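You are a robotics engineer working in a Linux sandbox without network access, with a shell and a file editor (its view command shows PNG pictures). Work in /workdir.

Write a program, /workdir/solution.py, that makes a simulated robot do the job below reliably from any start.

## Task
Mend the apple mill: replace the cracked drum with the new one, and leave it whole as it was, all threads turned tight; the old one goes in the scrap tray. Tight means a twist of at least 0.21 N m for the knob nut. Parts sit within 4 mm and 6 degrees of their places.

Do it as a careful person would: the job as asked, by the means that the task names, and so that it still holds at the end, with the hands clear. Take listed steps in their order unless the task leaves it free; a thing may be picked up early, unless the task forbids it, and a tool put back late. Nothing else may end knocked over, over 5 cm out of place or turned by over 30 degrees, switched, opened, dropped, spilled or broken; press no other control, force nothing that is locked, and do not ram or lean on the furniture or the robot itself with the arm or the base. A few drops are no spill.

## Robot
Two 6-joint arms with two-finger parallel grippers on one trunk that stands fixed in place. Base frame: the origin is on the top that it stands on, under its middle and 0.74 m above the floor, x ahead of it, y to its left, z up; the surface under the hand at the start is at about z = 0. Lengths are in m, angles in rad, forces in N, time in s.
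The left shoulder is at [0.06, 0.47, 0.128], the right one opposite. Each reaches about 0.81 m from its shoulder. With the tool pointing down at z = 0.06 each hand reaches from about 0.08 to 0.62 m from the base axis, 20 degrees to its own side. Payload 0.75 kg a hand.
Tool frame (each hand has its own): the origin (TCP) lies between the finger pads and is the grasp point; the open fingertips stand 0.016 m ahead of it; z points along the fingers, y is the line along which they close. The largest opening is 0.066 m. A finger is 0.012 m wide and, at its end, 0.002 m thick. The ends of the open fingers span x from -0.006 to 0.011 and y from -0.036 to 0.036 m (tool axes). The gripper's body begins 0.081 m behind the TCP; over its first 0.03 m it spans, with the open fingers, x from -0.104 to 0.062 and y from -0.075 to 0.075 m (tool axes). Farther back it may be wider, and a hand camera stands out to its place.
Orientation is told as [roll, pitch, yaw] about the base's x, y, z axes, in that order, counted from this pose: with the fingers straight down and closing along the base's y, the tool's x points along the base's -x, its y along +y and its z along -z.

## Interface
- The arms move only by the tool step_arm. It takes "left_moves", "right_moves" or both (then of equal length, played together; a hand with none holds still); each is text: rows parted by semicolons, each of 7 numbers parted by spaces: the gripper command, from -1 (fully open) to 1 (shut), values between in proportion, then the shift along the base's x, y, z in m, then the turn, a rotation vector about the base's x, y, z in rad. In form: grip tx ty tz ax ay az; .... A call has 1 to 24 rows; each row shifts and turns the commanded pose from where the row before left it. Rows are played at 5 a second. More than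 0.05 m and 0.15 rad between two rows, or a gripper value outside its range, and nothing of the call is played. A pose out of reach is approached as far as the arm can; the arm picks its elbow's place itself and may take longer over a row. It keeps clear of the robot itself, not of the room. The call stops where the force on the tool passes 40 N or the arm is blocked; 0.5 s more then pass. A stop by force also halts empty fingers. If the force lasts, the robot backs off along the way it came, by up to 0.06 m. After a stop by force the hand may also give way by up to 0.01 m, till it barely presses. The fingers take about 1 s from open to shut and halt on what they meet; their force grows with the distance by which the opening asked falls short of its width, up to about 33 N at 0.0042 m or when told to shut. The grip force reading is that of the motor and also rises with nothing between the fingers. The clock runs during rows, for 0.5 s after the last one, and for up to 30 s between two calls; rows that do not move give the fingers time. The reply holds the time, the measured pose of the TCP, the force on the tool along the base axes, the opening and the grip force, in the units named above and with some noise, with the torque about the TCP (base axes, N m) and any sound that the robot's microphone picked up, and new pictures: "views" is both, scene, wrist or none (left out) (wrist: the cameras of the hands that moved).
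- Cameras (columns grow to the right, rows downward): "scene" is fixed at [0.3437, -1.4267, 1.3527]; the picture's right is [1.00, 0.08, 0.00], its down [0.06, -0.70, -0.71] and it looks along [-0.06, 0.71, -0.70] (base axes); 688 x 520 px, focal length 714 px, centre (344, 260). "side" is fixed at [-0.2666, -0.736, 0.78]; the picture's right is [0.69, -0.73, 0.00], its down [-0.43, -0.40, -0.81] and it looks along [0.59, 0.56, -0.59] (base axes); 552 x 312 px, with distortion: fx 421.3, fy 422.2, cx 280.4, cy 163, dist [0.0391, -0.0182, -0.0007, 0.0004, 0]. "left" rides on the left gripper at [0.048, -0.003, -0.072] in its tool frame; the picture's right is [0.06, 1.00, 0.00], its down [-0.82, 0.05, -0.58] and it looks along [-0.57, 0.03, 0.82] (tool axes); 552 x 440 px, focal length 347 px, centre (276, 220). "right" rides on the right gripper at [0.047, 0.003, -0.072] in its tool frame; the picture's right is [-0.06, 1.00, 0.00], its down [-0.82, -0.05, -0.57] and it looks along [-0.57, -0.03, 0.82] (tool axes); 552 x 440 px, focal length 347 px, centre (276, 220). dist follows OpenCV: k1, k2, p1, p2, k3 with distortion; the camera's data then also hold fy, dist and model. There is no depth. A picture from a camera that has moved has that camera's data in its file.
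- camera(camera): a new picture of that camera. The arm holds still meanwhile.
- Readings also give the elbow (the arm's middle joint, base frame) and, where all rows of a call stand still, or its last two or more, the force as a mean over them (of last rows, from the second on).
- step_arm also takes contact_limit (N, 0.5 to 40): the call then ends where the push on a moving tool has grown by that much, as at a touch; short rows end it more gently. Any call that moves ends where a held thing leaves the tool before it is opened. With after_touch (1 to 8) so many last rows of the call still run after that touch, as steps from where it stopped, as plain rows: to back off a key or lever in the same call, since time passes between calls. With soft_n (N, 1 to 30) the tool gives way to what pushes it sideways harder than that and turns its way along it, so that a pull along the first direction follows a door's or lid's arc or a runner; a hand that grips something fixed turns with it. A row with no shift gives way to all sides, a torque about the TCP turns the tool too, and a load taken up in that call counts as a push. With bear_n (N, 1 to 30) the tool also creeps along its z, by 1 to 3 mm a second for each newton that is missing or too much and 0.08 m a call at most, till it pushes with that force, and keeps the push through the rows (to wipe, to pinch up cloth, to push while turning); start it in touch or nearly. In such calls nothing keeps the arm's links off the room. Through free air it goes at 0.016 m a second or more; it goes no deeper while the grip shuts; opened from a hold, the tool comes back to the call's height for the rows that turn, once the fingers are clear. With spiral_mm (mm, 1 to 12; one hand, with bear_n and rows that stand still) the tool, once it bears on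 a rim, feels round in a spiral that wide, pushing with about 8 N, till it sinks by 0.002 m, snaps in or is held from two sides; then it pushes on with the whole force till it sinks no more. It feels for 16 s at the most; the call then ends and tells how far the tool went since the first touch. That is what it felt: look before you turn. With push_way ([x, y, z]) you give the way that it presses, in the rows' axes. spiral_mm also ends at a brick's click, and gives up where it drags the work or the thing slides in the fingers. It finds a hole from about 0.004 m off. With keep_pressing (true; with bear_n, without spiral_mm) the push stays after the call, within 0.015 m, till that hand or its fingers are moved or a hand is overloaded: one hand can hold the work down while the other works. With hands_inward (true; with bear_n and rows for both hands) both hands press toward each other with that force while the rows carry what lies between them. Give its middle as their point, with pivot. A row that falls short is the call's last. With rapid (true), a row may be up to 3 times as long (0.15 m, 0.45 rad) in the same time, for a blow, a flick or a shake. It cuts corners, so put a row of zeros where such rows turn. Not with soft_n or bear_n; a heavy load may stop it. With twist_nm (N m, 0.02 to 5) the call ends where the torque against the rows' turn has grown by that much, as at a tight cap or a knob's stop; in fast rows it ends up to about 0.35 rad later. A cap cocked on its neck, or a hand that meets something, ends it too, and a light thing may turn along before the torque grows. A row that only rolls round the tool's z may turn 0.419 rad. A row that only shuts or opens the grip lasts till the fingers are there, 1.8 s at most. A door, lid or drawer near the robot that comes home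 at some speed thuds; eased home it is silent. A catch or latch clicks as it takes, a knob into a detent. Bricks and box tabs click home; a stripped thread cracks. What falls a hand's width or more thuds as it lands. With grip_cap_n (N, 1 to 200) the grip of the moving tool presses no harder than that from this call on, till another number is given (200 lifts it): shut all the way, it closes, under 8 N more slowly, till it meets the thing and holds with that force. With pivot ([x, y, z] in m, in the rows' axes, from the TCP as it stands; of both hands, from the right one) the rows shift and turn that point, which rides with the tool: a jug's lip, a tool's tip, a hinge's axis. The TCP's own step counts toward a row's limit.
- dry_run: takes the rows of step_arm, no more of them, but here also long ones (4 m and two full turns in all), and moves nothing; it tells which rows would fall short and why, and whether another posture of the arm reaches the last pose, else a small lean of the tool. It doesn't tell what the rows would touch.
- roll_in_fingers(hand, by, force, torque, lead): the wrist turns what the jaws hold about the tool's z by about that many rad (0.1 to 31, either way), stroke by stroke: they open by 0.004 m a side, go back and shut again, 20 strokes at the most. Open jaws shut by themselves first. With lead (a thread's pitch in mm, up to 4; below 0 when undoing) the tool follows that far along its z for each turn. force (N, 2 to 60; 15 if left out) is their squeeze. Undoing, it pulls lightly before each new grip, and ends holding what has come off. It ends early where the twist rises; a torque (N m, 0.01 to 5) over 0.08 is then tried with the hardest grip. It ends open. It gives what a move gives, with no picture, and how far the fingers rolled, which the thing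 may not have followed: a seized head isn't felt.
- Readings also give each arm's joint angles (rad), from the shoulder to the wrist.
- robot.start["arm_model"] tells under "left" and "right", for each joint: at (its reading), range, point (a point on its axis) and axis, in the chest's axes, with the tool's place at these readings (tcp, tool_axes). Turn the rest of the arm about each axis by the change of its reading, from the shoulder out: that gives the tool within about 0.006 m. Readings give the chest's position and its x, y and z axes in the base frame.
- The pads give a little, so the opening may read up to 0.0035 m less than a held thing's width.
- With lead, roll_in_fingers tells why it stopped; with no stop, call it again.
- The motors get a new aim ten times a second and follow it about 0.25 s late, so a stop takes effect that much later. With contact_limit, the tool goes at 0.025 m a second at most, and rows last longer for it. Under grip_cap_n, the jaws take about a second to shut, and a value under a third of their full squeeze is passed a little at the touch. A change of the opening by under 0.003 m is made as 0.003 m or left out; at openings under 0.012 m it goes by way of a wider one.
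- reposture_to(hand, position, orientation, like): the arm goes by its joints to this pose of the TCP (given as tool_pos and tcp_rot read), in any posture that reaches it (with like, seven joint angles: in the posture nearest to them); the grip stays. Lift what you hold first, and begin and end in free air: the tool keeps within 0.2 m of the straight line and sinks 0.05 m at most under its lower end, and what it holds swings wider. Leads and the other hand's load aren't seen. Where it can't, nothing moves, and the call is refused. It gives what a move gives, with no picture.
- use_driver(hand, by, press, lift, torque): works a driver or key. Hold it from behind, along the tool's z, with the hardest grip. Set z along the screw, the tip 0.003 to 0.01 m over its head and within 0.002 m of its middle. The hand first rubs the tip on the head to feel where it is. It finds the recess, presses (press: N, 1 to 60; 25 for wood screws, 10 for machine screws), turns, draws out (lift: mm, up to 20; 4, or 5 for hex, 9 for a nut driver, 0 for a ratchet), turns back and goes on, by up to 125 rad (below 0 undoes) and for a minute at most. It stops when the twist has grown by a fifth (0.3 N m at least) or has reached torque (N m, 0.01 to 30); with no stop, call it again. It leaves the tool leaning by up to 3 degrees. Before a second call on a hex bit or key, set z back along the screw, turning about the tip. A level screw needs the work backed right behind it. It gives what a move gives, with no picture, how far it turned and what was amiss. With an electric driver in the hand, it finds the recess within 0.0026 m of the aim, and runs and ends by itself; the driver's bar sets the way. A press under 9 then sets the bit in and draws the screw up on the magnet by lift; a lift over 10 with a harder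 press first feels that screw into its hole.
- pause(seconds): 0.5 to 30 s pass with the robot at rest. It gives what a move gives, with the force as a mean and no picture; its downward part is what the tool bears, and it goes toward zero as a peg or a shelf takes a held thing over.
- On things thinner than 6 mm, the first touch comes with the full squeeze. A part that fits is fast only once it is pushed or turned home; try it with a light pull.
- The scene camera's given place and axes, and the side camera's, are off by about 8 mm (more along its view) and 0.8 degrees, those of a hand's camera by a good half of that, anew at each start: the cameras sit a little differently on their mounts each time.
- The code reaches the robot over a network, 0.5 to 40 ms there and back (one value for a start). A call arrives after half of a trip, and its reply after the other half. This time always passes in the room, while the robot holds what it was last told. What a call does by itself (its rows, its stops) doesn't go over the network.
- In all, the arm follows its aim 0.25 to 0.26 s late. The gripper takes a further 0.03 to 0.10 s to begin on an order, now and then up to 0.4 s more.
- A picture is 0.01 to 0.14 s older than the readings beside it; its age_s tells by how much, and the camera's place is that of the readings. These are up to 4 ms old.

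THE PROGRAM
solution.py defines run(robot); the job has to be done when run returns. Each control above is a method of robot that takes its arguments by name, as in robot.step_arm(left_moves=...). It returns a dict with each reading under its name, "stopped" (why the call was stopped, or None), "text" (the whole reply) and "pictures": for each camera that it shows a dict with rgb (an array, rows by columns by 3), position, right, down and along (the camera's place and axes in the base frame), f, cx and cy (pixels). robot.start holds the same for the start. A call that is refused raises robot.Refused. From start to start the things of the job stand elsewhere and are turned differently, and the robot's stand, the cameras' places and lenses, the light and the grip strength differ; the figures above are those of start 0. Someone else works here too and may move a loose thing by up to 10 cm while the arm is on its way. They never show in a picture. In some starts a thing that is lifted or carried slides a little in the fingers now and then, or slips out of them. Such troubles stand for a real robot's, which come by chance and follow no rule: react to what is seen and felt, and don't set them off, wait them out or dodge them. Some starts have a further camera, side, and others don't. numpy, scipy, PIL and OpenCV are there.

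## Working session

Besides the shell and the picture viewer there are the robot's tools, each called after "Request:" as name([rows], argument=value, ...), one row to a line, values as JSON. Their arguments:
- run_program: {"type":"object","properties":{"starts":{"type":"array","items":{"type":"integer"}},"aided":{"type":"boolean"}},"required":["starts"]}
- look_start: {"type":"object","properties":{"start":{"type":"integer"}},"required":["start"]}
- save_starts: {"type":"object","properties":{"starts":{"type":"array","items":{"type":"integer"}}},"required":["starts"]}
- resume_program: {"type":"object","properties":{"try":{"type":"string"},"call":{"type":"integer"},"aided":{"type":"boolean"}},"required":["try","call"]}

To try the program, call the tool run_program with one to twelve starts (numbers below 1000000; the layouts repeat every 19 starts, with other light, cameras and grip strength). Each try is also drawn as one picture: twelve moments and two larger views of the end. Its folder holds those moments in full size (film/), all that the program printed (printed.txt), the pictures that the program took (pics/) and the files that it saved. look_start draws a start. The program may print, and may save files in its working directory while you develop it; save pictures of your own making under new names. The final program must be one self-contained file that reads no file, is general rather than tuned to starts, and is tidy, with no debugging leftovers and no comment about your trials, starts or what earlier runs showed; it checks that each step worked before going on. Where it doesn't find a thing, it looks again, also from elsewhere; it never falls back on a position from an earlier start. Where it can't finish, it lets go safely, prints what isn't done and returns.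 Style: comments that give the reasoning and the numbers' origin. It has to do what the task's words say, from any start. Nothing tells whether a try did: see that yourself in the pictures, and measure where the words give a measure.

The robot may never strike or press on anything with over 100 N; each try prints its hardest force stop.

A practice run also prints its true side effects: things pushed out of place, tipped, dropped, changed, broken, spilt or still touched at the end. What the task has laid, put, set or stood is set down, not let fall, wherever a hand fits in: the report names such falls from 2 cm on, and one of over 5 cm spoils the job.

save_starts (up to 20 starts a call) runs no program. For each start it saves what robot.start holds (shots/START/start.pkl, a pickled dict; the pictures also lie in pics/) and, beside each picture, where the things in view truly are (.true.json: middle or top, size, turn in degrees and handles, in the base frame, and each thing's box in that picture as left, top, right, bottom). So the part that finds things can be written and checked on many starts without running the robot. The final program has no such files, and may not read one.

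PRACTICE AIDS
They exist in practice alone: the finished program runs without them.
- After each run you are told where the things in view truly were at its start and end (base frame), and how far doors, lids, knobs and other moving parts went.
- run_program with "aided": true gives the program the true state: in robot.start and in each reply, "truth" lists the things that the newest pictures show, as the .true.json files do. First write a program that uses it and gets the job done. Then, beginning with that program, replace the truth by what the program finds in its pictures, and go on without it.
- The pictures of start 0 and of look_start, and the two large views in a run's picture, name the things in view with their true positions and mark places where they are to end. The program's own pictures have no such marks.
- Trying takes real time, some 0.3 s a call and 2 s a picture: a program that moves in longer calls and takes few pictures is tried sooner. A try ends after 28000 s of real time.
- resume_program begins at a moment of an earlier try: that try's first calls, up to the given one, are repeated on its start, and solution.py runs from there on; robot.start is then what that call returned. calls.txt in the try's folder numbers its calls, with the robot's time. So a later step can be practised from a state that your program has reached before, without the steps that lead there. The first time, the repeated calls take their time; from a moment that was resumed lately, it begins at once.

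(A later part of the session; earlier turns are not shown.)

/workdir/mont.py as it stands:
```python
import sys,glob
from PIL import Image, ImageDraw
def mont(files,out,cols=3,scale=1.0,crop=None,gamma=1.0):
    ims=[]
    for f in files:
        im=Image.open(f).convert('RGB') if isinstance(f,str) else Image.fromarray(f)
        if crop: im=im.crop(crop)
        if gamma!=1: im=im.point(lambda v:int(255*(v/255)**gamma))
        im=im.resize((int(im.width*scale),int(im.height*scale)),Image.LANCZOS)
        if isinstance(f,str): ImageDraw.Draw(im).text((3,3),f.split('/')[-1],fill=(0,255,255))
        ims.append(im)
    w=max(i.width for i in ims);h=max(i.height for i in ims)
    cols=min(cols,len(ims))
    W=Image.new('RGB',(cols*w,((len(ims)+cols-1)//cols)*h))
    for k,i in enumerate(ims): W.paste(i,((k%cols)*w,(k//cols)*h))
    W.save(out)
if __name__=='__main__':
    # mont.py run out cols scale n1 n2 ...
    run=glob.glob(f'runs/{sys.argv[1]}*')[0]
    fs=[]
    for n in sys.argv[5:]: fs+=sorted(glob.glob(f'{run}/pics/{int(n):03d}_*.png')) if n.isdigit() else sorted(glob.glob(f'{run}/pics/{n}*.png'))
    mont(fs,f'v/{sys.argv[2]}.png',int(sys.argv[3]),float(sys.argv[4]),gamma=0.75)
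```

View /workdir/v/a.png

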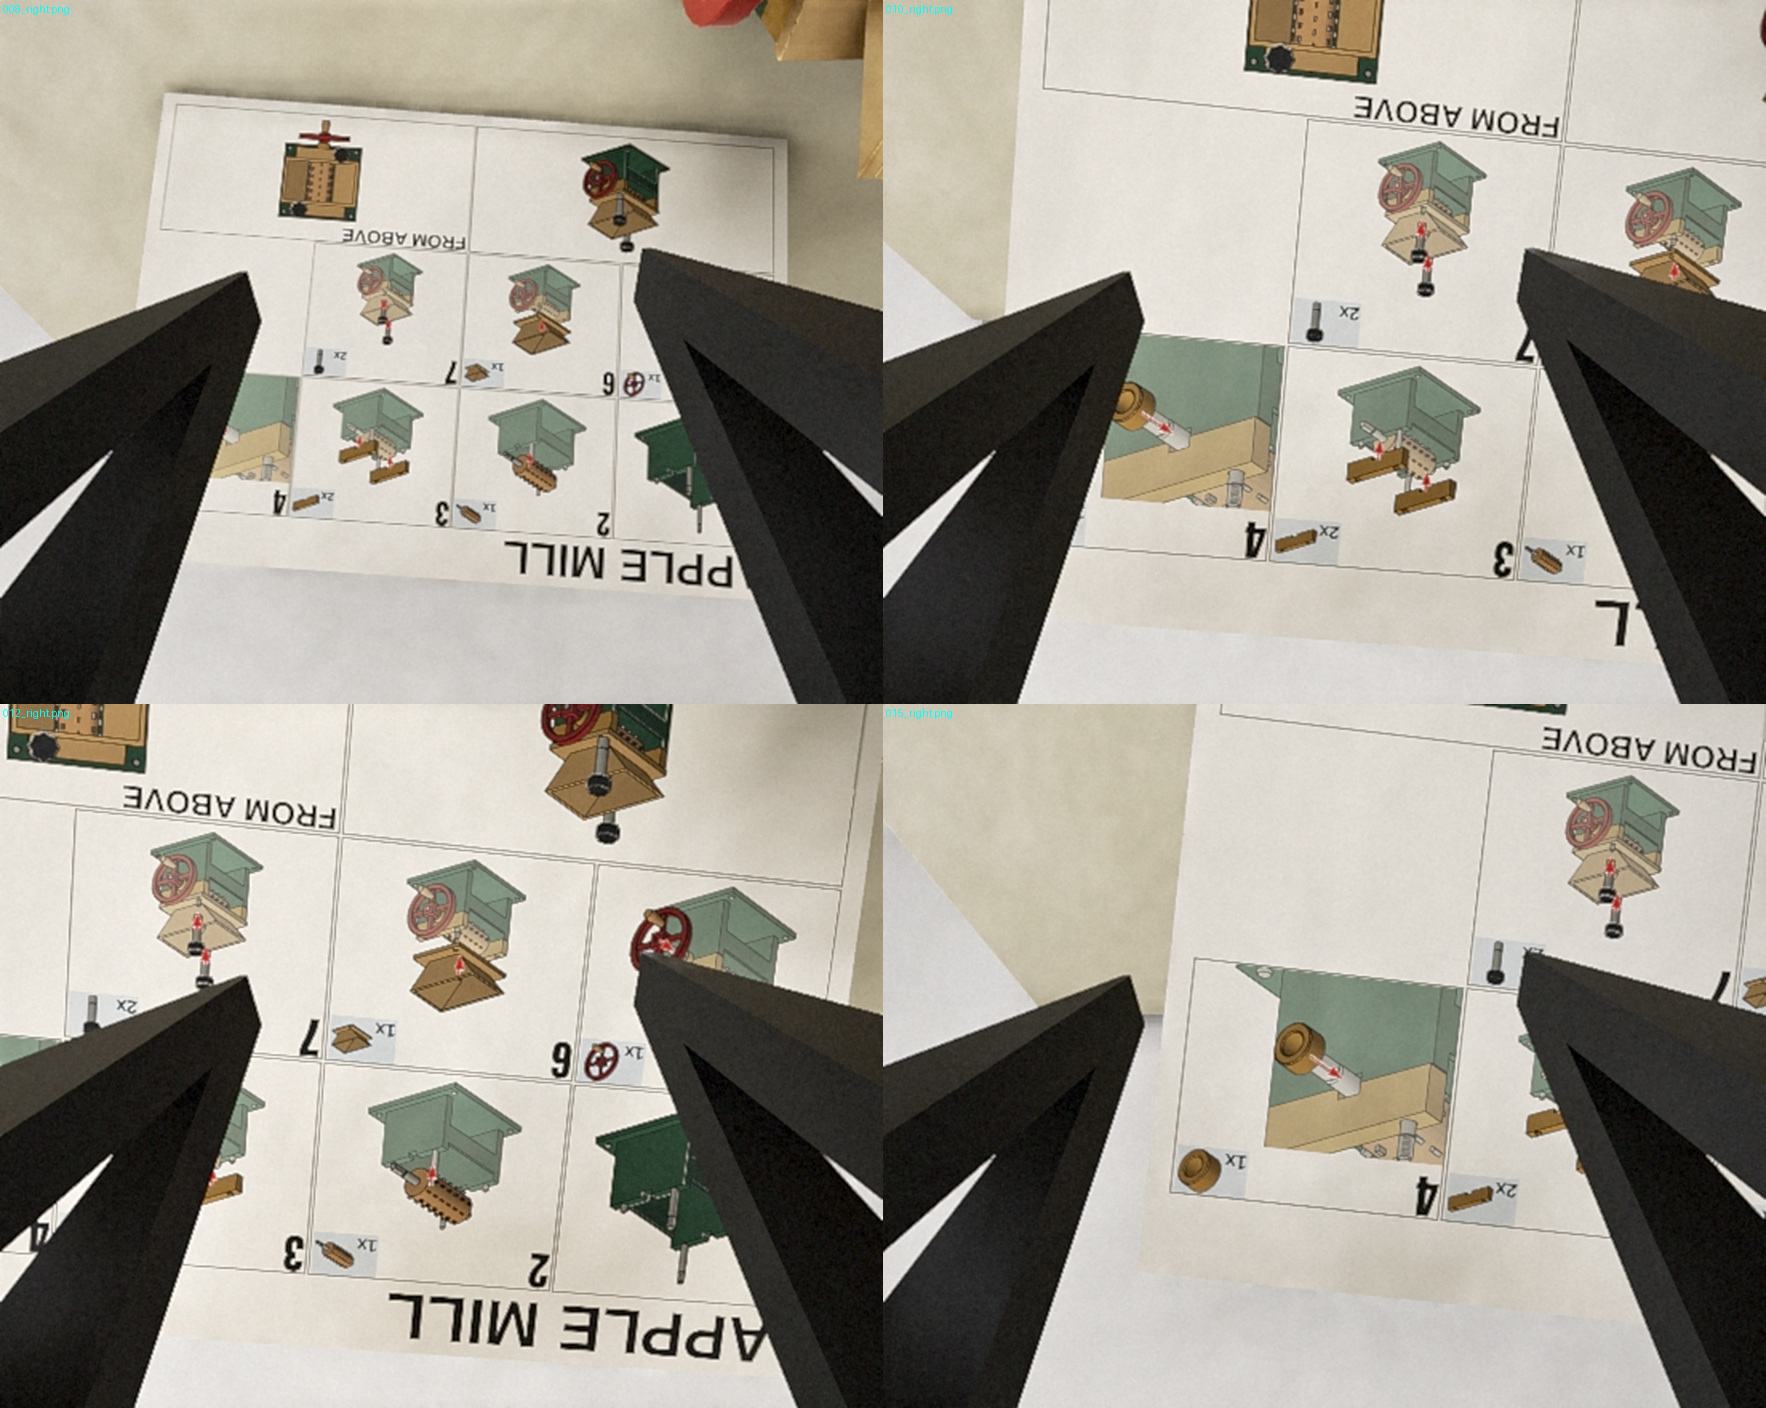

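View /workdir/v/b.png

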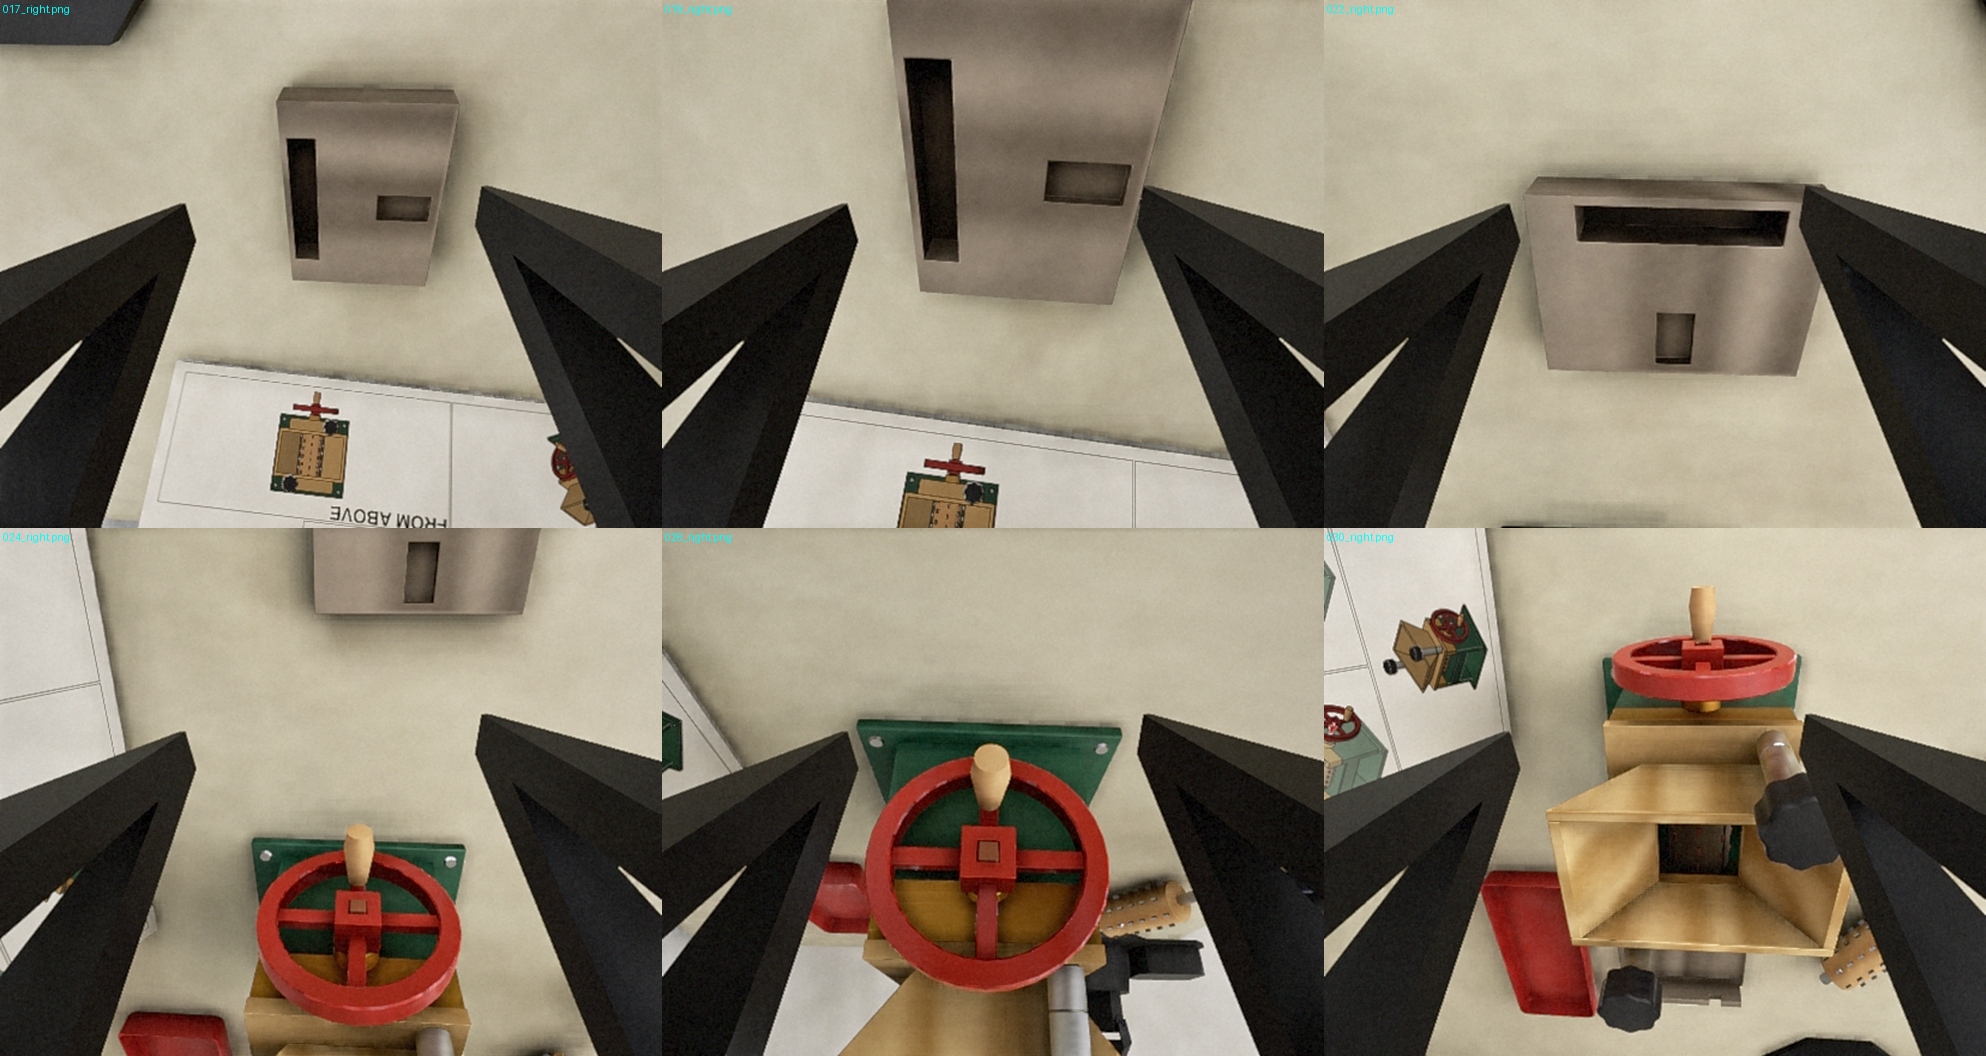

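View /workdir/v/c.png

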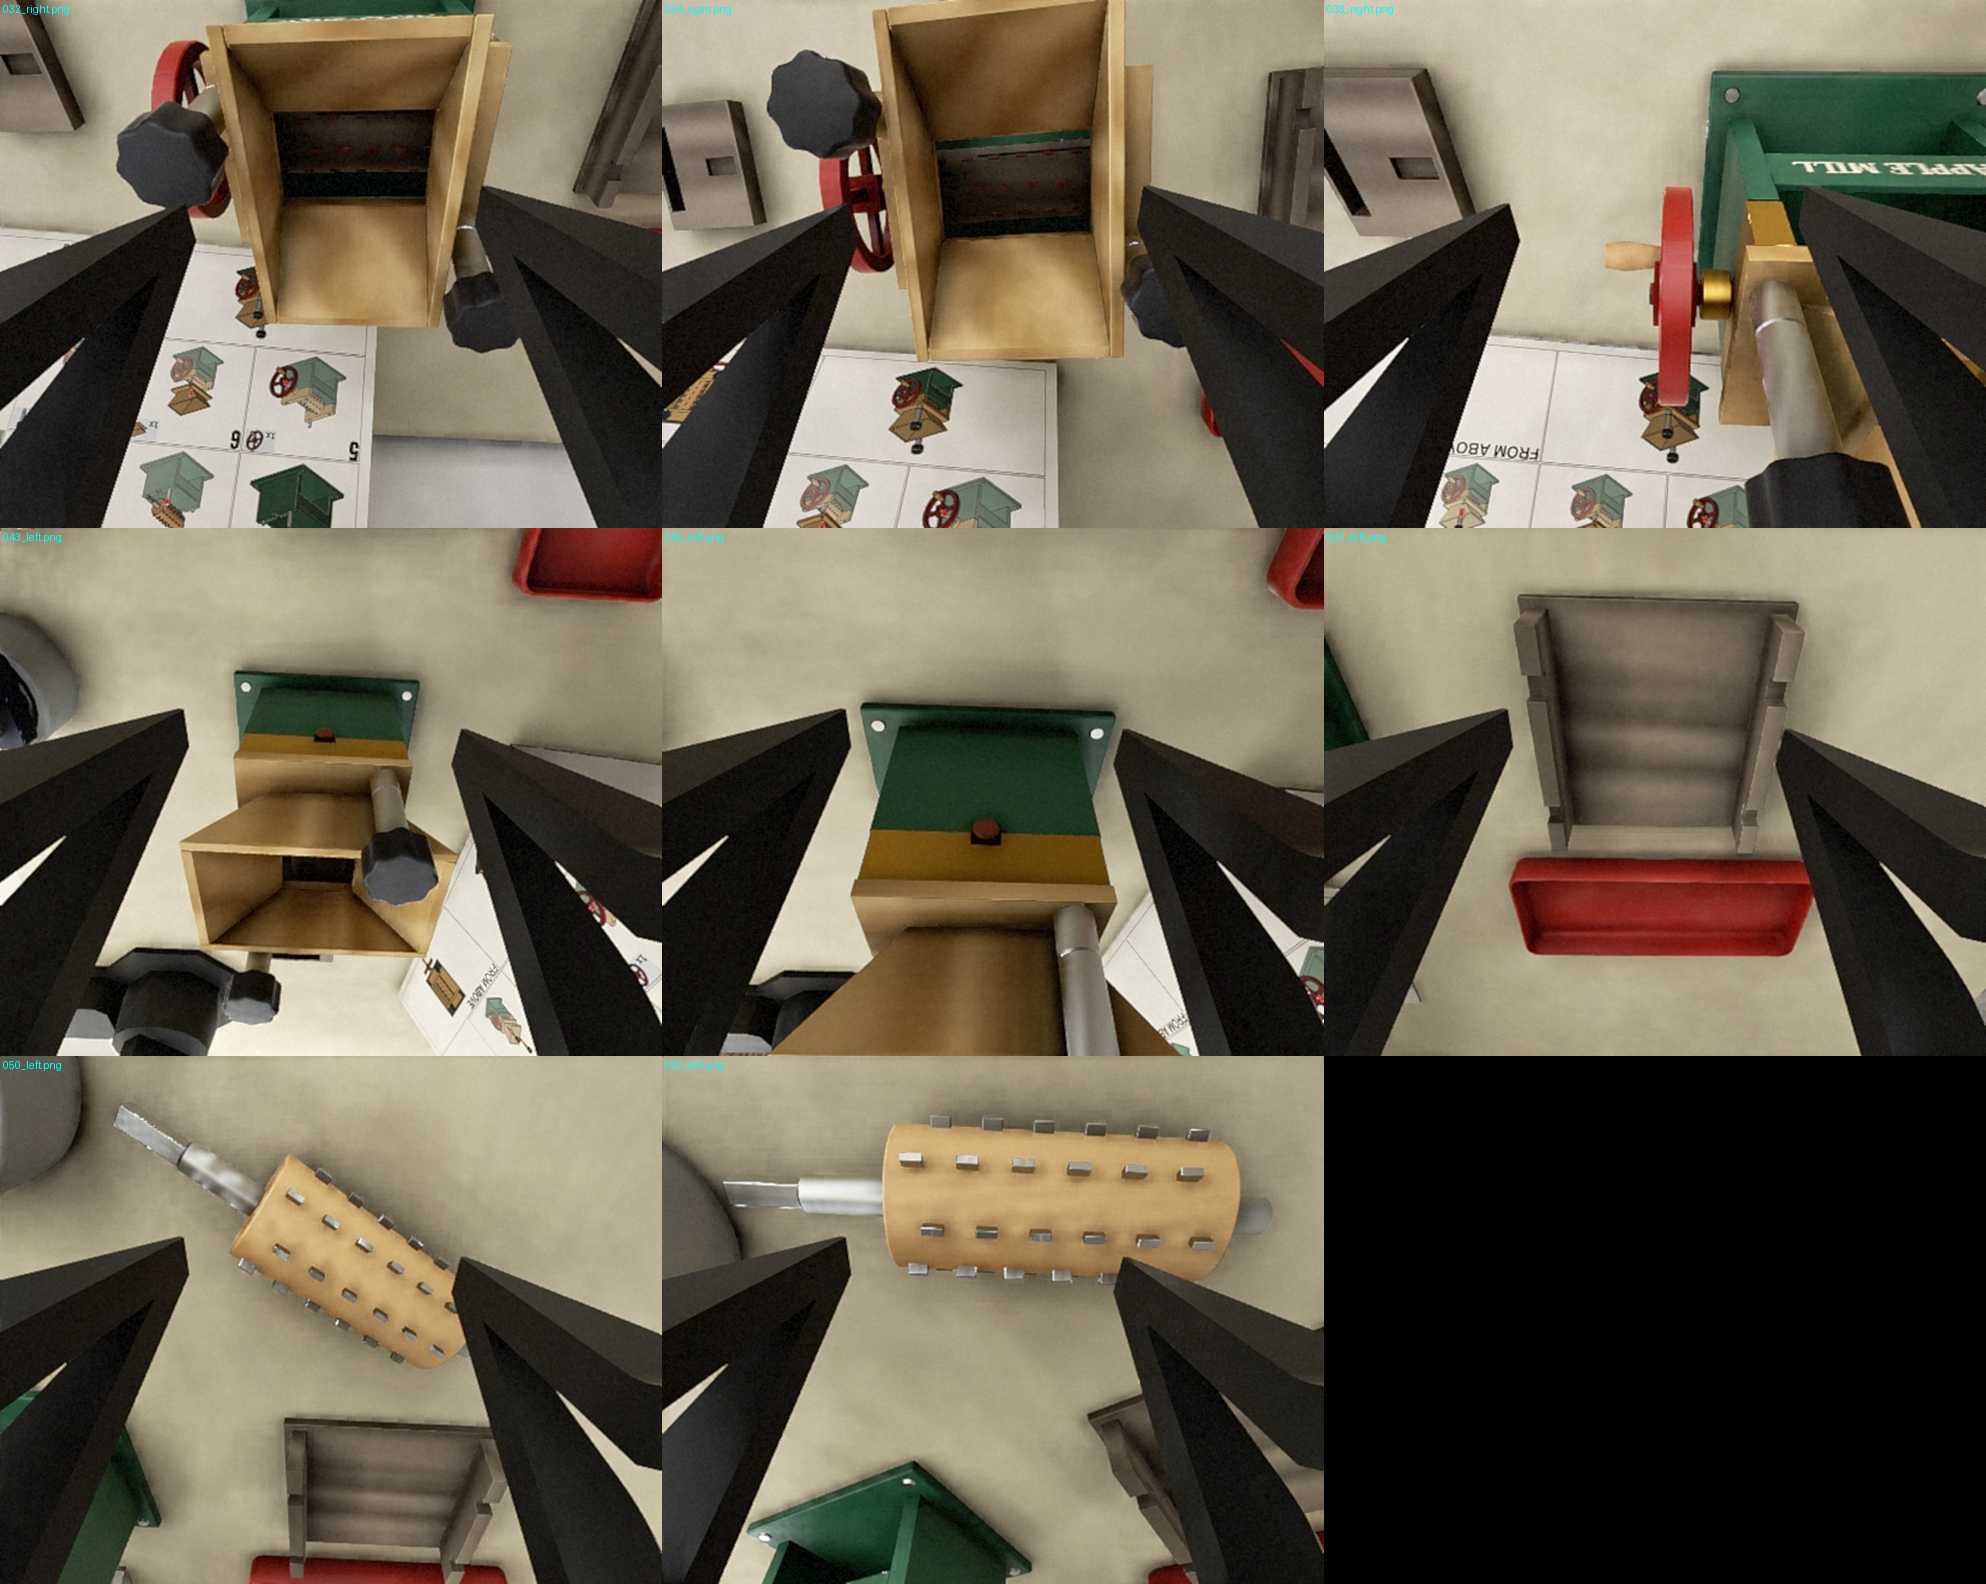

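```bash
cd /workdir
python3 -c "
import pickle,numpy as np
from scipy.spatial.transform import Rotation as Rot
np.set_printoptions(precision=4,suppress=True,linewidth=200)
R0=np.diag([-1.,1,-1])
for s in range(19):
    st=pickle.load(open(f'shots/{s}/start.pkl','rb'))
    o=[]
    for h in ('left','right'):
        p=st['pictures'][h]; R=Rot.from_euler('xyz',st[h+'_tcp_rot']).as_matrix()@R0
        o.append((p['f'],p['rgb'].shape[:2],'dist' in p, (R.T@(p['position']-st[h+'_tool_pos'])).round(4).tolist(),(R.T@p['along']).round(3).tolist()))
    print(s,st['left_tool_pos'],st['right_tool_pos'],st['right_tcp_rot'],o[0],o[1][0],o[1][2], 'scene',st['pictures']['scene']['position'].round(2),'dist' in st['pictures']['scene'], st['arm_model']['left']['point'][1], st['chest position'])
"
```

```text
0 [0.2726, 0.0947, 0.3152] [0.2628, -0.1195, 0.3152] [-0.012, 0.007, 0.003] (346.8, (440, 552), False, [0.0482, -0.0028, -0.0715], [-0.575, 0.035, 0.818]) 346.8 False scene [ 0.34 -1.43  1.35] False [0.06, 0.47, 0.0] [0.0, -0.0001, 0.1279]
1 [0.2706, 0.101, 0.3149] [0.2723, -0.0969, 0.3151] [-0.012, 0.007, 0.005] (346.8, (440, 552), False, [0.0476, -0.0035, -0.0716], [-0.575, 0.035, 0.817]) 346.8 False scene [-0.33 -0.75  0.85] False [0.06, 0.47, 0.0] [0.0001, 0.0001, 0.128]
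2 [0.2679, 0.1092, 0.315] [0.2556, -0.1342, 0.3151] [-0.012, 0.007, 0.005] (346.8, (440, 552), False, [0.0474, -0.0022, -0.0717], [-0.574, 0.035, 0.818]) 346.8 False scene [-0.42 -0.78  0.74] False [0.06, 0.47, 0.0] [-0.0, -0.0002, 0.128]
3 [0.2747, 0.2237, 0.3164] [0.3008, -0.47, 0.3252] [-0.002, 0.011, -0.002] (346.8, (440, 552), False, [0.048, -0.0026, -0.0717], [-0.574, 0.035, 0.818]) 346.8 False scene [-0.39 -0.54  0.87] False [0.06, 0.47, 0.0] [0.0001, -0.0003, 0.1279]
4 [0.2738, 0.0912, 0.3152] [0.2551, -0.1359, 0.3157] [-0.012, 0.007, 0.003] (346.8, (440, 552), False, [0.048, -0.0027, -0.0712], [-0.573, 0.035, 0.819]) 346.8 False scene [-0.45 -0.75  0.72] False [0.06, 0.47, 0.0] [-0.0001, 0.0, 0.128]
5 [0.289, 0.3579, 0.3589] [0.3009, -0.4704, 0.3252] [-0.002, 0.011, 0.002] (346.8, (440, 552), False, [0.0478, -0.0024, -0.0719], [-0.573, 0.036, 0.819]) 346.8 False scene [-0.05 -0.8   0.83] False [0.06, 0.47, 0.0] [-0.0, 0.0001, 0.1279]
6 [0.2776, 0.22, 0.3164] [0.3007, -0.4704, 0.3252] [-0.002, 0.012, -0.002] (346.8, (440, 552), False, [0.0481, -0.0029, -0.0716], [-0.574, 0.034, 0.818]) 346.8 False scene [-0.23 -0.68  0.87] False [0.06, 0.47, 0.0] [0.0, -0.0, 0.1281]
7 [0.29, 0.2023, 0.316] [0.301, -0.4698, 0.3251] [0.0, 0.01, 0.004] (346.8, (440, 552), False, [0.0475, -0.0032, -0.0714], [-0.573, 0.036, 0.819]) 346.8 False scene [-0.3  -0.49  0.97] False [0.06, 0.47, 0.0] [0.0, 0.0001, 0.1278]
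8 [0.2599, 0.1265, 0.3154] [0.2728, -0.0936, 0.315] [-0.011, 0.009, 0.005] (346.8, (440, 552), False, [0.0477, -0.0024, -0.0716], [-0.574, 0.035, 0.818]) 346.8 False scene [-0.85 -1.04  1.13] False [0.06, 0.47, 0.0] [-0.0002, -0.0002, 0.1279]
9 [0.2763, 0.0846, 0.3153] [0.3009, -0.1841, 0.3154] [-0.01, 0.011, 0.005] (346.8, (440, 552), False, [0.047, -0.0029, -0.0716], [-0.574, 0.034, 0.818]) 346.8 False scene [-0.15 -0.54  0.93] False [0.06, 0.47, 0.0] [0.0001, 0.0, 0.128]
10 [0.3526, 0.3652, 0.3162] [0.3008, -0.4694, 0.3254] [0.002, 0.011, 0.0] (346.8, (440, 552), False, [0.0473, -0.002, -0.0714], [-0.575, 0.033, 0.818]) 346.8 False scene [-0.29 -0.53  0.95] False [0.06, 0.47, 0.0] [0.0001, 0.0001, 0.1281]
11 [0.2638, 0.1177, 0.3153] [0.275, -0.0888, 0.315] [-0.012, 0.007, 0.003] (346.8, (440, 552), False, [0.0469, -0.0029, -0.0716], [-0.576, 0.035, 0.817]) 346.8 False scene [-0.38 -0.97  0.88] False [0.06, 0.47, 0.0] [0.0001, -0.0, 0.1282]
12 [0.2744, 0.0889, 0.3151] [0.2887, -0.2038, 0.316] [-0.01, 0.009, 0.001] (346.8, (440, 552), False, [0.0479, -0.0031, -0.0716], [-0.573, 0.036, 0.819]) 346.8 False scene [ 0.12 -0.9   0.85] False [0.06, 0.47, 0.0] [-0.0001, -0.0002, 0.128]
13 [0.2813, 0.0664, 0.3151] [0.3091, -0.1712, 0.3154] [-0.01, 0.009, 0.003] (346.8, (440, 552), False, [0.0471, -0.0024, -0.0715], [-0.574, 0.033, 0.818]) 346.8 False scene [-0.21  0.5   0.81] False [0.06, 0.47, 0.0] [-0.0002, 0.0, 0.128]
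14 [0.2661, 0.2338, 0.3495] [0.3009, -0.4699, 0.3252] [0.0, 0.012, -0.002] (346.8, (440, 552), False, [0.0473, -0.0033, -0.0719], [-0.575, 0.034, 0.818]) 346.8 False scene [-0.07 -0.84  0.94] False [0.06, 0.47, 0.0] [-0.0001, 0.0001, 0.1279]
15 [0.2799, 0.0709, 0.315] [0.2593, -0.127, 0.3156] [-0.011, 0.007, 0.005] (346.8, (440, 552), False, [0.0471, -0.0031, -0.0714], [-0.574, 0.035, 0.818]) 346.8 False scene [ 0.64 -1.26  1.48] False [0.06, 0.47, 0.0] [-0.0, 0.0, 0.128]
16 [0.2936, 0.1974, 0.3154] [0.3007, -0.47, 0.3248] [-0.002, 0.012, 0.002] (346.8, (440, 552), False, [0.048, -0.0033, -0.0715], [-0.574, 0.035, 0.818]) 346.8 False scene [-0.25 -0.5   1.02] False [0.06, 0.47, 0.0] [-0.0001, -0.0, 0.1278]
17 [0.2773, 0.0803, 0.3148] [0.2568, -0.1319, 0.3157] [-0.012, 0.007, 0.003] (346.8, (440, 552), False, [0.0472, -0.0021, -0.0717], [-0.572, 0.033, 0.819]) 346.8 False scene [-0.11  0.12  1.42] False [0.06, 0.47, 0.0] [-0.0002, -0.0001, 0.128]
18 [0.2685, 0.1062, 0.3153] [0.2613, -0.1229, 0.3153] [-0.013, 0.007, 0.003] (346.8, (440, 552), False, [0.0473, -0.003, -0.0714], [-0.576, 0.033, 0.817]) 346.8 False scene [-0.3   0.57  0.77] False [0.06, 0.47, 0.0] [0.0001, 0.0, 0.128]
```

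```bash
cd /workdir; cat > solution.py <<'EOF'
import numpy as np, pickle, time, os
from scipy.spatial.transform import Rotation as Rot
R0=np.diag([-1.,1,-1])
def rot_of(rpy): return Rot.from_euler('xyz',rpy).as_matrix()@R0
def rpy_of(R): return Rot.from_matrix(R@R0).as_euler('xyz')
def run(robot):
    st={'r':robot.start}
    log=[]
    def pose(h): r=st['r']; return np.array(r[h+'_tool_pos']), rot_of(r[h+'_tcp_rot'])
    def step(h,rows,**k):
        r=robot.step_arm(**{h+'_moves':';'.join(' '.join('%.5f'%v for v in row) for row in rows)},**k)
        st['r']=r; return r
    def go(h,p,R,g=-1):
        p0,Rc=pose(h)
        d=np.array(p)-p0; w=Rot.from_matrix(R@Rc.T).as_rotvec()
        n=int(max(1,np.ceil(max(np.linalg.norm(d)/0.03,np.linalg.norm(w)/0.12))))
        rows=[[g,*(d/n),*(w/n)]]*n
        for i in range(0,n,24): r=step(h,rows[i:i+24])
        return r
    def pic(h,name):
        r=robot.camera(camera=h); log.append((name,h,dict(r),dict(st['r'])))
        return r
    def E(r,p,y): return rot_of(np.radians([r,p,y]))
    go('left',[0.25,0.3,0.33],E(0,0,0))
    h='right'
    go(h,[0.255,-0.22,0.20],E(0,0,0))
    p0=pose(h)[0]
    def show(tag,r): print(tag,np.round((pose(h)[0]-p0)*1000,1),r[h+'_tcp_rot'],r[h+'_ft_force'],r[h+'_wrist_torque'],r['t'])
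    show('0',st['r'])
    for i in range(2): show('z',step(h,[[-1,0,0,0,0,0,0]]*3))
    for ax in range(3):
      for sg in (1,-1):
        for i in range(7):
            d=np.zeros(3); d[ax]=0.001*sg
            show('ax%d %d'%(ax,sg),step(h,[[-1,*d,0,0,0]]))
    for d in ([.004,0,0],[.004,0,0],[-.004,0,0],[0,.01,0],[0,-.01,0],[0,0,.01],[0,0,-.01]):
        show(str(d),step(h,[[-1,*d,0,0,0]]))
    # finger pictures against the bare table
    go(h,[0.15,-0.25,0.06],E(0,0,-60))
    for g in (-1,-0.5,0,0.5,0.8,1):
        r=step(h,[[g,0,0,0,0,0,0]]); print(g,r[h+'_opening'],r[h+'_finger_force'],r['t']); pic(h,'fing')
    step(h,[[-1,0,0,0,0,0,0]])
    go(h,[0.255,-0.24,0.25],E(0,0,0))
    rng=np.random.default_rng(0)
    C=np.array([0.255,-0.06,0.10])
    for h,yaws in (('right',[0,30,60,90,120,150,60,20]),('left',[0,-30,-60,-90,-120,-150,-60,-20])):
        for yaw in yaws:
          for k in range(2):
            R=E(rng.uniform(-12,12),rng.uniform(-25,10),yaw)
            al=R@np.array([-0.57,0,0.82]); 
            for dist in np.arange(rng.uniform(0.18,0.26),0.5,0.01):
                cam=C-al*dist; p=cam-R@np.array([0.047,0,-0.072])
                if p[2]>0.245 or np.linalg.norm((p-C)[:2])>0.17: break
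            if p[0]<0.12 or p[0]>0.37: continue
            go(h,p,R); pic(h,'cal')
        go(h,[0.25,0.3*(1 if h=='left' else -1),0.33],E(0,0,0))
    pickle.dump(log,open('log.pkl','wb'))
EOF
```

```text
(no output)
```

Request:
run_program(starts=[8])

```text
start 8: the program ran to its end; ended at 94 s after 120 calls; force stops 0; side effects: none; picture: runs/003_start8/film.png
truly, at the start (base frame, m): new drum middle [0.064, 0.144, 0.024], turned -124.0 degrees; spacer ring middle [0.255, -0.133, 0.089], turned 90.0 degrees; handwheel middle [0.255, -0.164, 0.09], turned 90.0 degrees; bearing cap middle [0.255, -0.002, 0.104], turned -90.0 degrees; bearing cap middle [0.255, -0.118, 0.104], turned -90.0 degrees; wooden hopper middle [0.255, -0.06, 0.146], turned -90.0 degrees; knob nut middle [0.291, -0.002, 0.166], turned -90.0 degrees; knob nut middle [0.219, -0.118, 0.166], turned -90.0 degrees; cracked drum middle [0.255, -0.077, 0.09], turned -90.0 degrees; scrap tray inside top [0.43, 0.2, 0.004], turned -90.0 degrees; drum stand middle [0.27, 0.19, 0.018], turned -90.0 degrees; leaflet middle [0.495, -0.257, 0.133], turned -95.0 degrees; scrap tray middle [0.43, 0.2, 0.013], turned -90.0 degrees; slotted block middle [0.23, -0.322, 0.009], turned -90.0 degrees
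truly, at the end (base frame, m): new drum middle [0.064, 0.144, 0.024], turned -124.0 degrees; handwheel middle [0.255, -0.164, 0.09], turned 90.0 degrees; bearing cap middle [0.255, -0.002, 0.104], turned -90.0 degrees; bearing cap middle [0.255, -0.118, 0.104], turned -90.0 degrees; wooden hopper middle [0.255, -0.06, 0.146], turned -90.0 degrees; knob nut middle [0.291, -0.002, 0.166], turned -90.0 degrees; knob nut middle [0.219, -0.118, 0.166], turned -90.0 degrees; cracked drum middle [0.255, -0.077, 0.09], turned -90.0 degrees; scrap tray inside top [0.43, 0.2, 0.004], turned -90.0 degrees; slotted block middle [0.23, -0.322, 0.009], turned -90.0 degrees; drum stand middle [0.27, 0.19, 0.018], turned -90.0 degrees; leaflet middle [0.495, -0.257, 0.133], turned -95.0 degrees; scrap tray middle [0.43, 0.2, 0.013], turned -90.0 degrees
0.003] [-1.6, -1.3, -0.4] [-0.09, 0.06, 0.01] 21.8
ax1 -1 [-2.2  2.7  1.1] [0.003, 0.0, -0.003] [-0.8, -0.6, -0.7] [-0.13, 0.06, -0.02] 22.5
ax1 -1 [-2.   2.6  1.1] [0.003, 0.0, -0.003] [1.3, 1.9, 1.7] [-0.13, 0.05, 0.02] 23.2
ax1 -1 [-1.9  2.5  1.1] [0.003, 0.0, -0.003] [2.4, 3.6, 2.3] [-0.1, 0.06, -0.03] 23.9
ax1 -1 [-0.9  1.2  0.7] [0.002, 0.002, -0.003] [2.9, 5.4, 1.9] [-0.16, 0.05, 0.0] 24.6
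ax1 -1 [-1.5  0.4 -0.5] [0.0, 0.004, -0.003] [4.3, 5.8, 2.2] [-0.11, 0.01, 0.0] 25.4
ax2 1 [-1.4  0.2 -0.5] [0.0, 0.004, -0.003] [1.7, 3.9, -0.7] [0.11, -0.14, 0.02] 26.1
ax2 1 [-1.8 -0.1 -0.4] [-0.002, 0.005, -0.003] [2.7, 3.0, -3.2] [0.13, -0.18, 0.0] 26.8
ax2 1 [-1.8 -0.9 -0.1] [-0.005, 0.007, -0.004] [-0.1, 0.6, -3.8] [0.17, -0.14, 0.01] 27.5
ax2 1 [-1.8 -1.   0.1] [-0.005, 0.007, -0.004] [0.9, 2.5, -3.7] [0.17, -0.15, -0.01] 28.2
ax2 1 [-2.1 -1.4  0.5] [-0.007, 0.009, -0.003] [0.5, 0.4, -4.2] [0.23, -0.15, 0.01] 28.9
ax2 1 [-1.9 -0.8  2.5] [-0.005, 0.007, -0.004] [0.1, -0.1, -3.9] [0.21, -0.2, -0.02] 29.6
ax2 1 [-1.9 -1.3  3.1] [-0.005, 0.007, -0.004] [2.0, 0.9, -4.1] [0.18, -0.14, 0.01] 30.3
ax2 -1 [-1.9 -1.3  3.3] [-0.005, 0.007, -0.004] [2.4, 2.7, -1.1] [-0.06, 0.01, -0.02] 31.0
ax2 -1 [-1.9 -1.3  3.4] [-0.005, 0.007, -0.004] [2.9, 3.9, 0.2] [-0.2, 0.13, 0.01] 31.7
ax2 -1 [-1.6 -0.9  3.4] [-0.004, 0.006, -0.003] [3.3, 4.6, 0.9] [-0.17, 0.12, 0.02] 32.4
ax2 -1 [-1.2 -0.2  3.3] [0.0, 0.003, -0.003] [3.4, 4.5, 2.3] [-0.21, 0.11, 0.01] 33.1
ax2 -1 [-1.3 -0.3  2.5] [0.0, 0.003, -0.003] [3.3, 5.3, 2.8] [-0.21, 0.16, 0.02] 33.8
ax2 -1 [-1.3 -0.6  1.7] [0.0, 0.003, -0.003] [4.3, 5.3, 2.4] [-0.23, 0.11, -0.01] 34.5
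ax2 -1 [-1.6 -0.4  0.9] [0.0, 0.003, -0.003] [4.1, 4.6, 2.4] [-0.21, 0.11, -0.01] 35.2
[0.004, 0, 0] [ 0.8 -1.9  0.8] [0.002, 0.002, -0.005] [0.8, 0.0, 0.8] [-0.23, 0.15, 0.0] 35.9
[0.004, 0, 0] [ 3.4 -3.2  0.9] [0.002, 0.002, -0.003] [-3.8, -5.4, -2.5] [-0.2, 0.13, -0.01] 36.6
[-0.004, 0, 0] [ 2.9 -2.7  1. ] [0.002, 0.002, -0.005] [-0.6, 0.4, 1.0] [-0.18, 0.14, 0.02] 37.3
[0, 0.01, 0] [1.2 5.  0.7] [0.004, 0.002, -0.003] [-3.6, -4.3, -3.1] [-0.1, 0.06, 0.02] 38.0
[0, -0.01, 0] [ 2.2  0.1 -1.5] [-0.003, 0.005, -0.005] [5.1, 6.9, 3.3] [-0.16, 0.12, 0.02] 38.7
[0, 0, 0.01] [ 1.5 -0.9  4.9] [-0.007, 0.009, -0.003] [0.8, 0.5, -4.0] [0.17, -0.18, 0.01] 39.4
[0, 0, -0.01] [ 2.6 -0.2  0.7] [0.0, 0.004, -0.004] [3.4, 5.5, 2.3] [-0.2, 0.11, -0.01] 40.1
-1 0.0661 0.0 43.1
-0.5 0.05 0.0 44.0
0 0.0329 0.0 45.0
0.5 0.0169 0.1 45.9
0.8 0.0059 0.0 46.8
1 0.0 23.6 47.7
```

```bash
cd /workdir; head -30 runs/003_start8/printed.txt | cut -c1-120; ls runs/003_start8/pics/*.png | wc -l; ls runs/003_start8/pics/ | grep png | tr '\n' ' '; python3 -c "
import pickle,numpy as np
from mont import mont
L=pickle.load(open('runs/003_start8/log.pkl','rb'))
mont([l[2]['pictures'][l[1]]['rgb'] for l in L if l[0]=='fing'],'v/a.png',3,1.0,gamma=0.6)
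"
```

```text
0 [0. 0. 0.] [-0.004, 0.005, -0.005] [4.4, 5.8, 1.9] [-0.22, 0.04, -0.01] 3.5
z [-0.3 -0.3 -0.5] [-0.004, 0.005, -0.005] [4.4, 5.8, 1.8] [-0.21, 0.08, -0.02] 4.6
z [-0.4 -0.7 -0.4] [-0.004, 0.005, -0.005] [3.9, 5.0, 1.7] [-0.22, 0.09, 0.0] 5.7
ax0 1 [-0.4 -0.8 -0.4] [-0.004, 0.005, -0.005] [2.9, 5.5, 2.1] [-0.21, 0.07, -0.02] 6.4
ax0 1 [ 0.  -1.1 -0.4] [-0.004, 0.005, -0.003] [2.7, 4.1, 1.5] [-0.19, 0.06, 0.02] 7.1
ax0 1 [ 0.3 -1.3 -0.6] [-0.004, 0.005, -0.003] [1.5, 1.8, 0.4] [-0.18, 0.07, -0.01] 7.8
ax0 1 [ 0.8 -1.6 -0.5] [-0.004, 0.005, -0.003] [1.0, 1.8, -0.5] [-0.18, 0.07, -0.01] 8.5
ax0 1 [ 1.5 -2.  -0.3] [-0.002, 0.003, -0.003] [-2.1, -0.5, -1.6] [-0.14, 0.04, -0.03] 9.2
ax0 1 [ 2.2 -2.3 -0.4] [-0.002, 0.003, -0.003] [-2.1, -2.0, -0.5] [-0.19, 0.11, 0.02] 9.9
ax0 1 [ 3.2 -2.4  0.7] [0.002, 0.002, -0.003] [-3.9, -2.9, -2.8] [-0.07, -0.07, 0.01] 10.6
ax0 -1 [ 3.7 -2.7  0.8] [0.002, 0.002, -0.003] [-2.6, -2.4, -1.5] [-0.09, 0.0, 0.03] 11.3
ax0 -1 [ 3.8 -2.5  0.7] [0.002, 0.002, -0.003] [-0.2, -0.9, -0.3] [-0.01, 0.0, -0.01] 12.0
ax0 -1 [ 3.3 -2.1  0.8] [0.002, 0.002, -0.005] [1.0, 1.1, -0.9] [-0.05, -0.04, 0.01] 12.7
ax0 -1 [ 2.8 -1.8  0.7] [0.002, 0.002, -0.005] [1.0, 0.9, 0.2] [-0.11, 0.0, 0.01] 13.4
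ax0 -1 [ 2.2 -1.3  1. ] [0.002, 0.002, -0.005] [2.6, 2.3, 0.7] [-0.07, -0.01, -0.01] 14.1
ax0 -1 [ 1.4 -0.7  0.9] [0.002, 0.002, -0.005] [4.1, 3.8, 2.0] [-0.05, -0.05, 0.01] 14.8
ax0 -1 [ 0.8 -0.1  0.6] [0.002, 0.002, -0.005] [4.5, 5.2, 2.6] [-0.08, 0.0, 0.05] 15.5
ax1 1 [ 0.7 -0.1  0.5] [0.002, 0.002, -0.005] [4.7, 4.7, 1.7] [-0.08, 0.0, 0.03] 16.2
ax1 1 [-0.1  0.2  0.8] [0.002, 0.002, -0.005] [2.7, 3.1, 1.2] [-0.08, 0.03, 0.03] 16.9
ax1 1 [-0.6  0.5  0.8] [0.002, 0.002, -0.005] [2.1, 0.5, -0.4] [-0.05, 0.0, -0.01] 17.6
ax1 1 [-0.8  0.7  0.8] [0.002, 0.002, -0.005] [0.3, -0.4, 0.5] [-0.21, 0.07, 0.0] 18.3
ax1 1 [-1.   1.   0.8] [0.002, 0.002, -0.005] [-1.1, -3.4, -1.2] [-0.19, 0.12, 0.05] 19.0
ax1 1 [-2.   2.   0.7] [0.002, 0.002, -0.003] [-1.8, -3.1, -0.7] [-0.22, 0.06, 0.02] 19.7
ax1 1 [-1.9  2.3  0.8] [0.003, 0.0, -0.003] [-2.0, -4.7, -1.7] [-0.16, 0.09, 0.01] 20.4
ax1 -1 [-2.1  2.5  0.9] [0.003, 0.0, -0.003] [-1.7, -3.0, -1.1] [-0.11, 0.06, 0.02] 21.1
ax1 -1 [-2.2  2.7  1.1] [0.003, 0.0, -0.003] [-1.6, -1.3, -0.4] [-0.09, 0.06, 0.01] 21.8
ax1 -1 [-2.2  2.7  1.1] [0.003, 0.0, -0.003] [-0.8, -0.6, -0.7] [-0.13, 0.06, -0.02] 22.5
ax1 -1 [-2.   2.6  1.1] [0.003, 0.0, -0.003] [1.3, 1.9, 1.7] [-0.13, 0.05, 0.02] 23.2
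ax1 -1 [-1.9  2.5  1.1] [0.003, 0.0, -0.003] [2.4, 3.6, 2.3] [-0.1, 0.06, -0.03] 23.9
ax1 -1 [-0.9  1.2  0.7] [0.002, 0.002, -0.003] [2.9, 5.4, 1.9] [-0.16, 0.05, 0.0] 24.6
35
000_left.png 000_right.png 000_scene.png 000_side.png 063_right.png 065_right.png 068_right.png 070_right.png 072_right.png 074_right.png 079_right.png 081_right.png 083_right.png 086_right.png 088_right.png 090_right.png 092_right.png 095_right.png 097_right.png 099_right.png 101_right.png 105_left.png 107_left.png 110_left.png 112_left.png 114_left.png 116_left.png 118_left.png 121_left.png 123_left.png 125_left.png 128_left.png 130_left.png 132_left.png 134_left.png 
```

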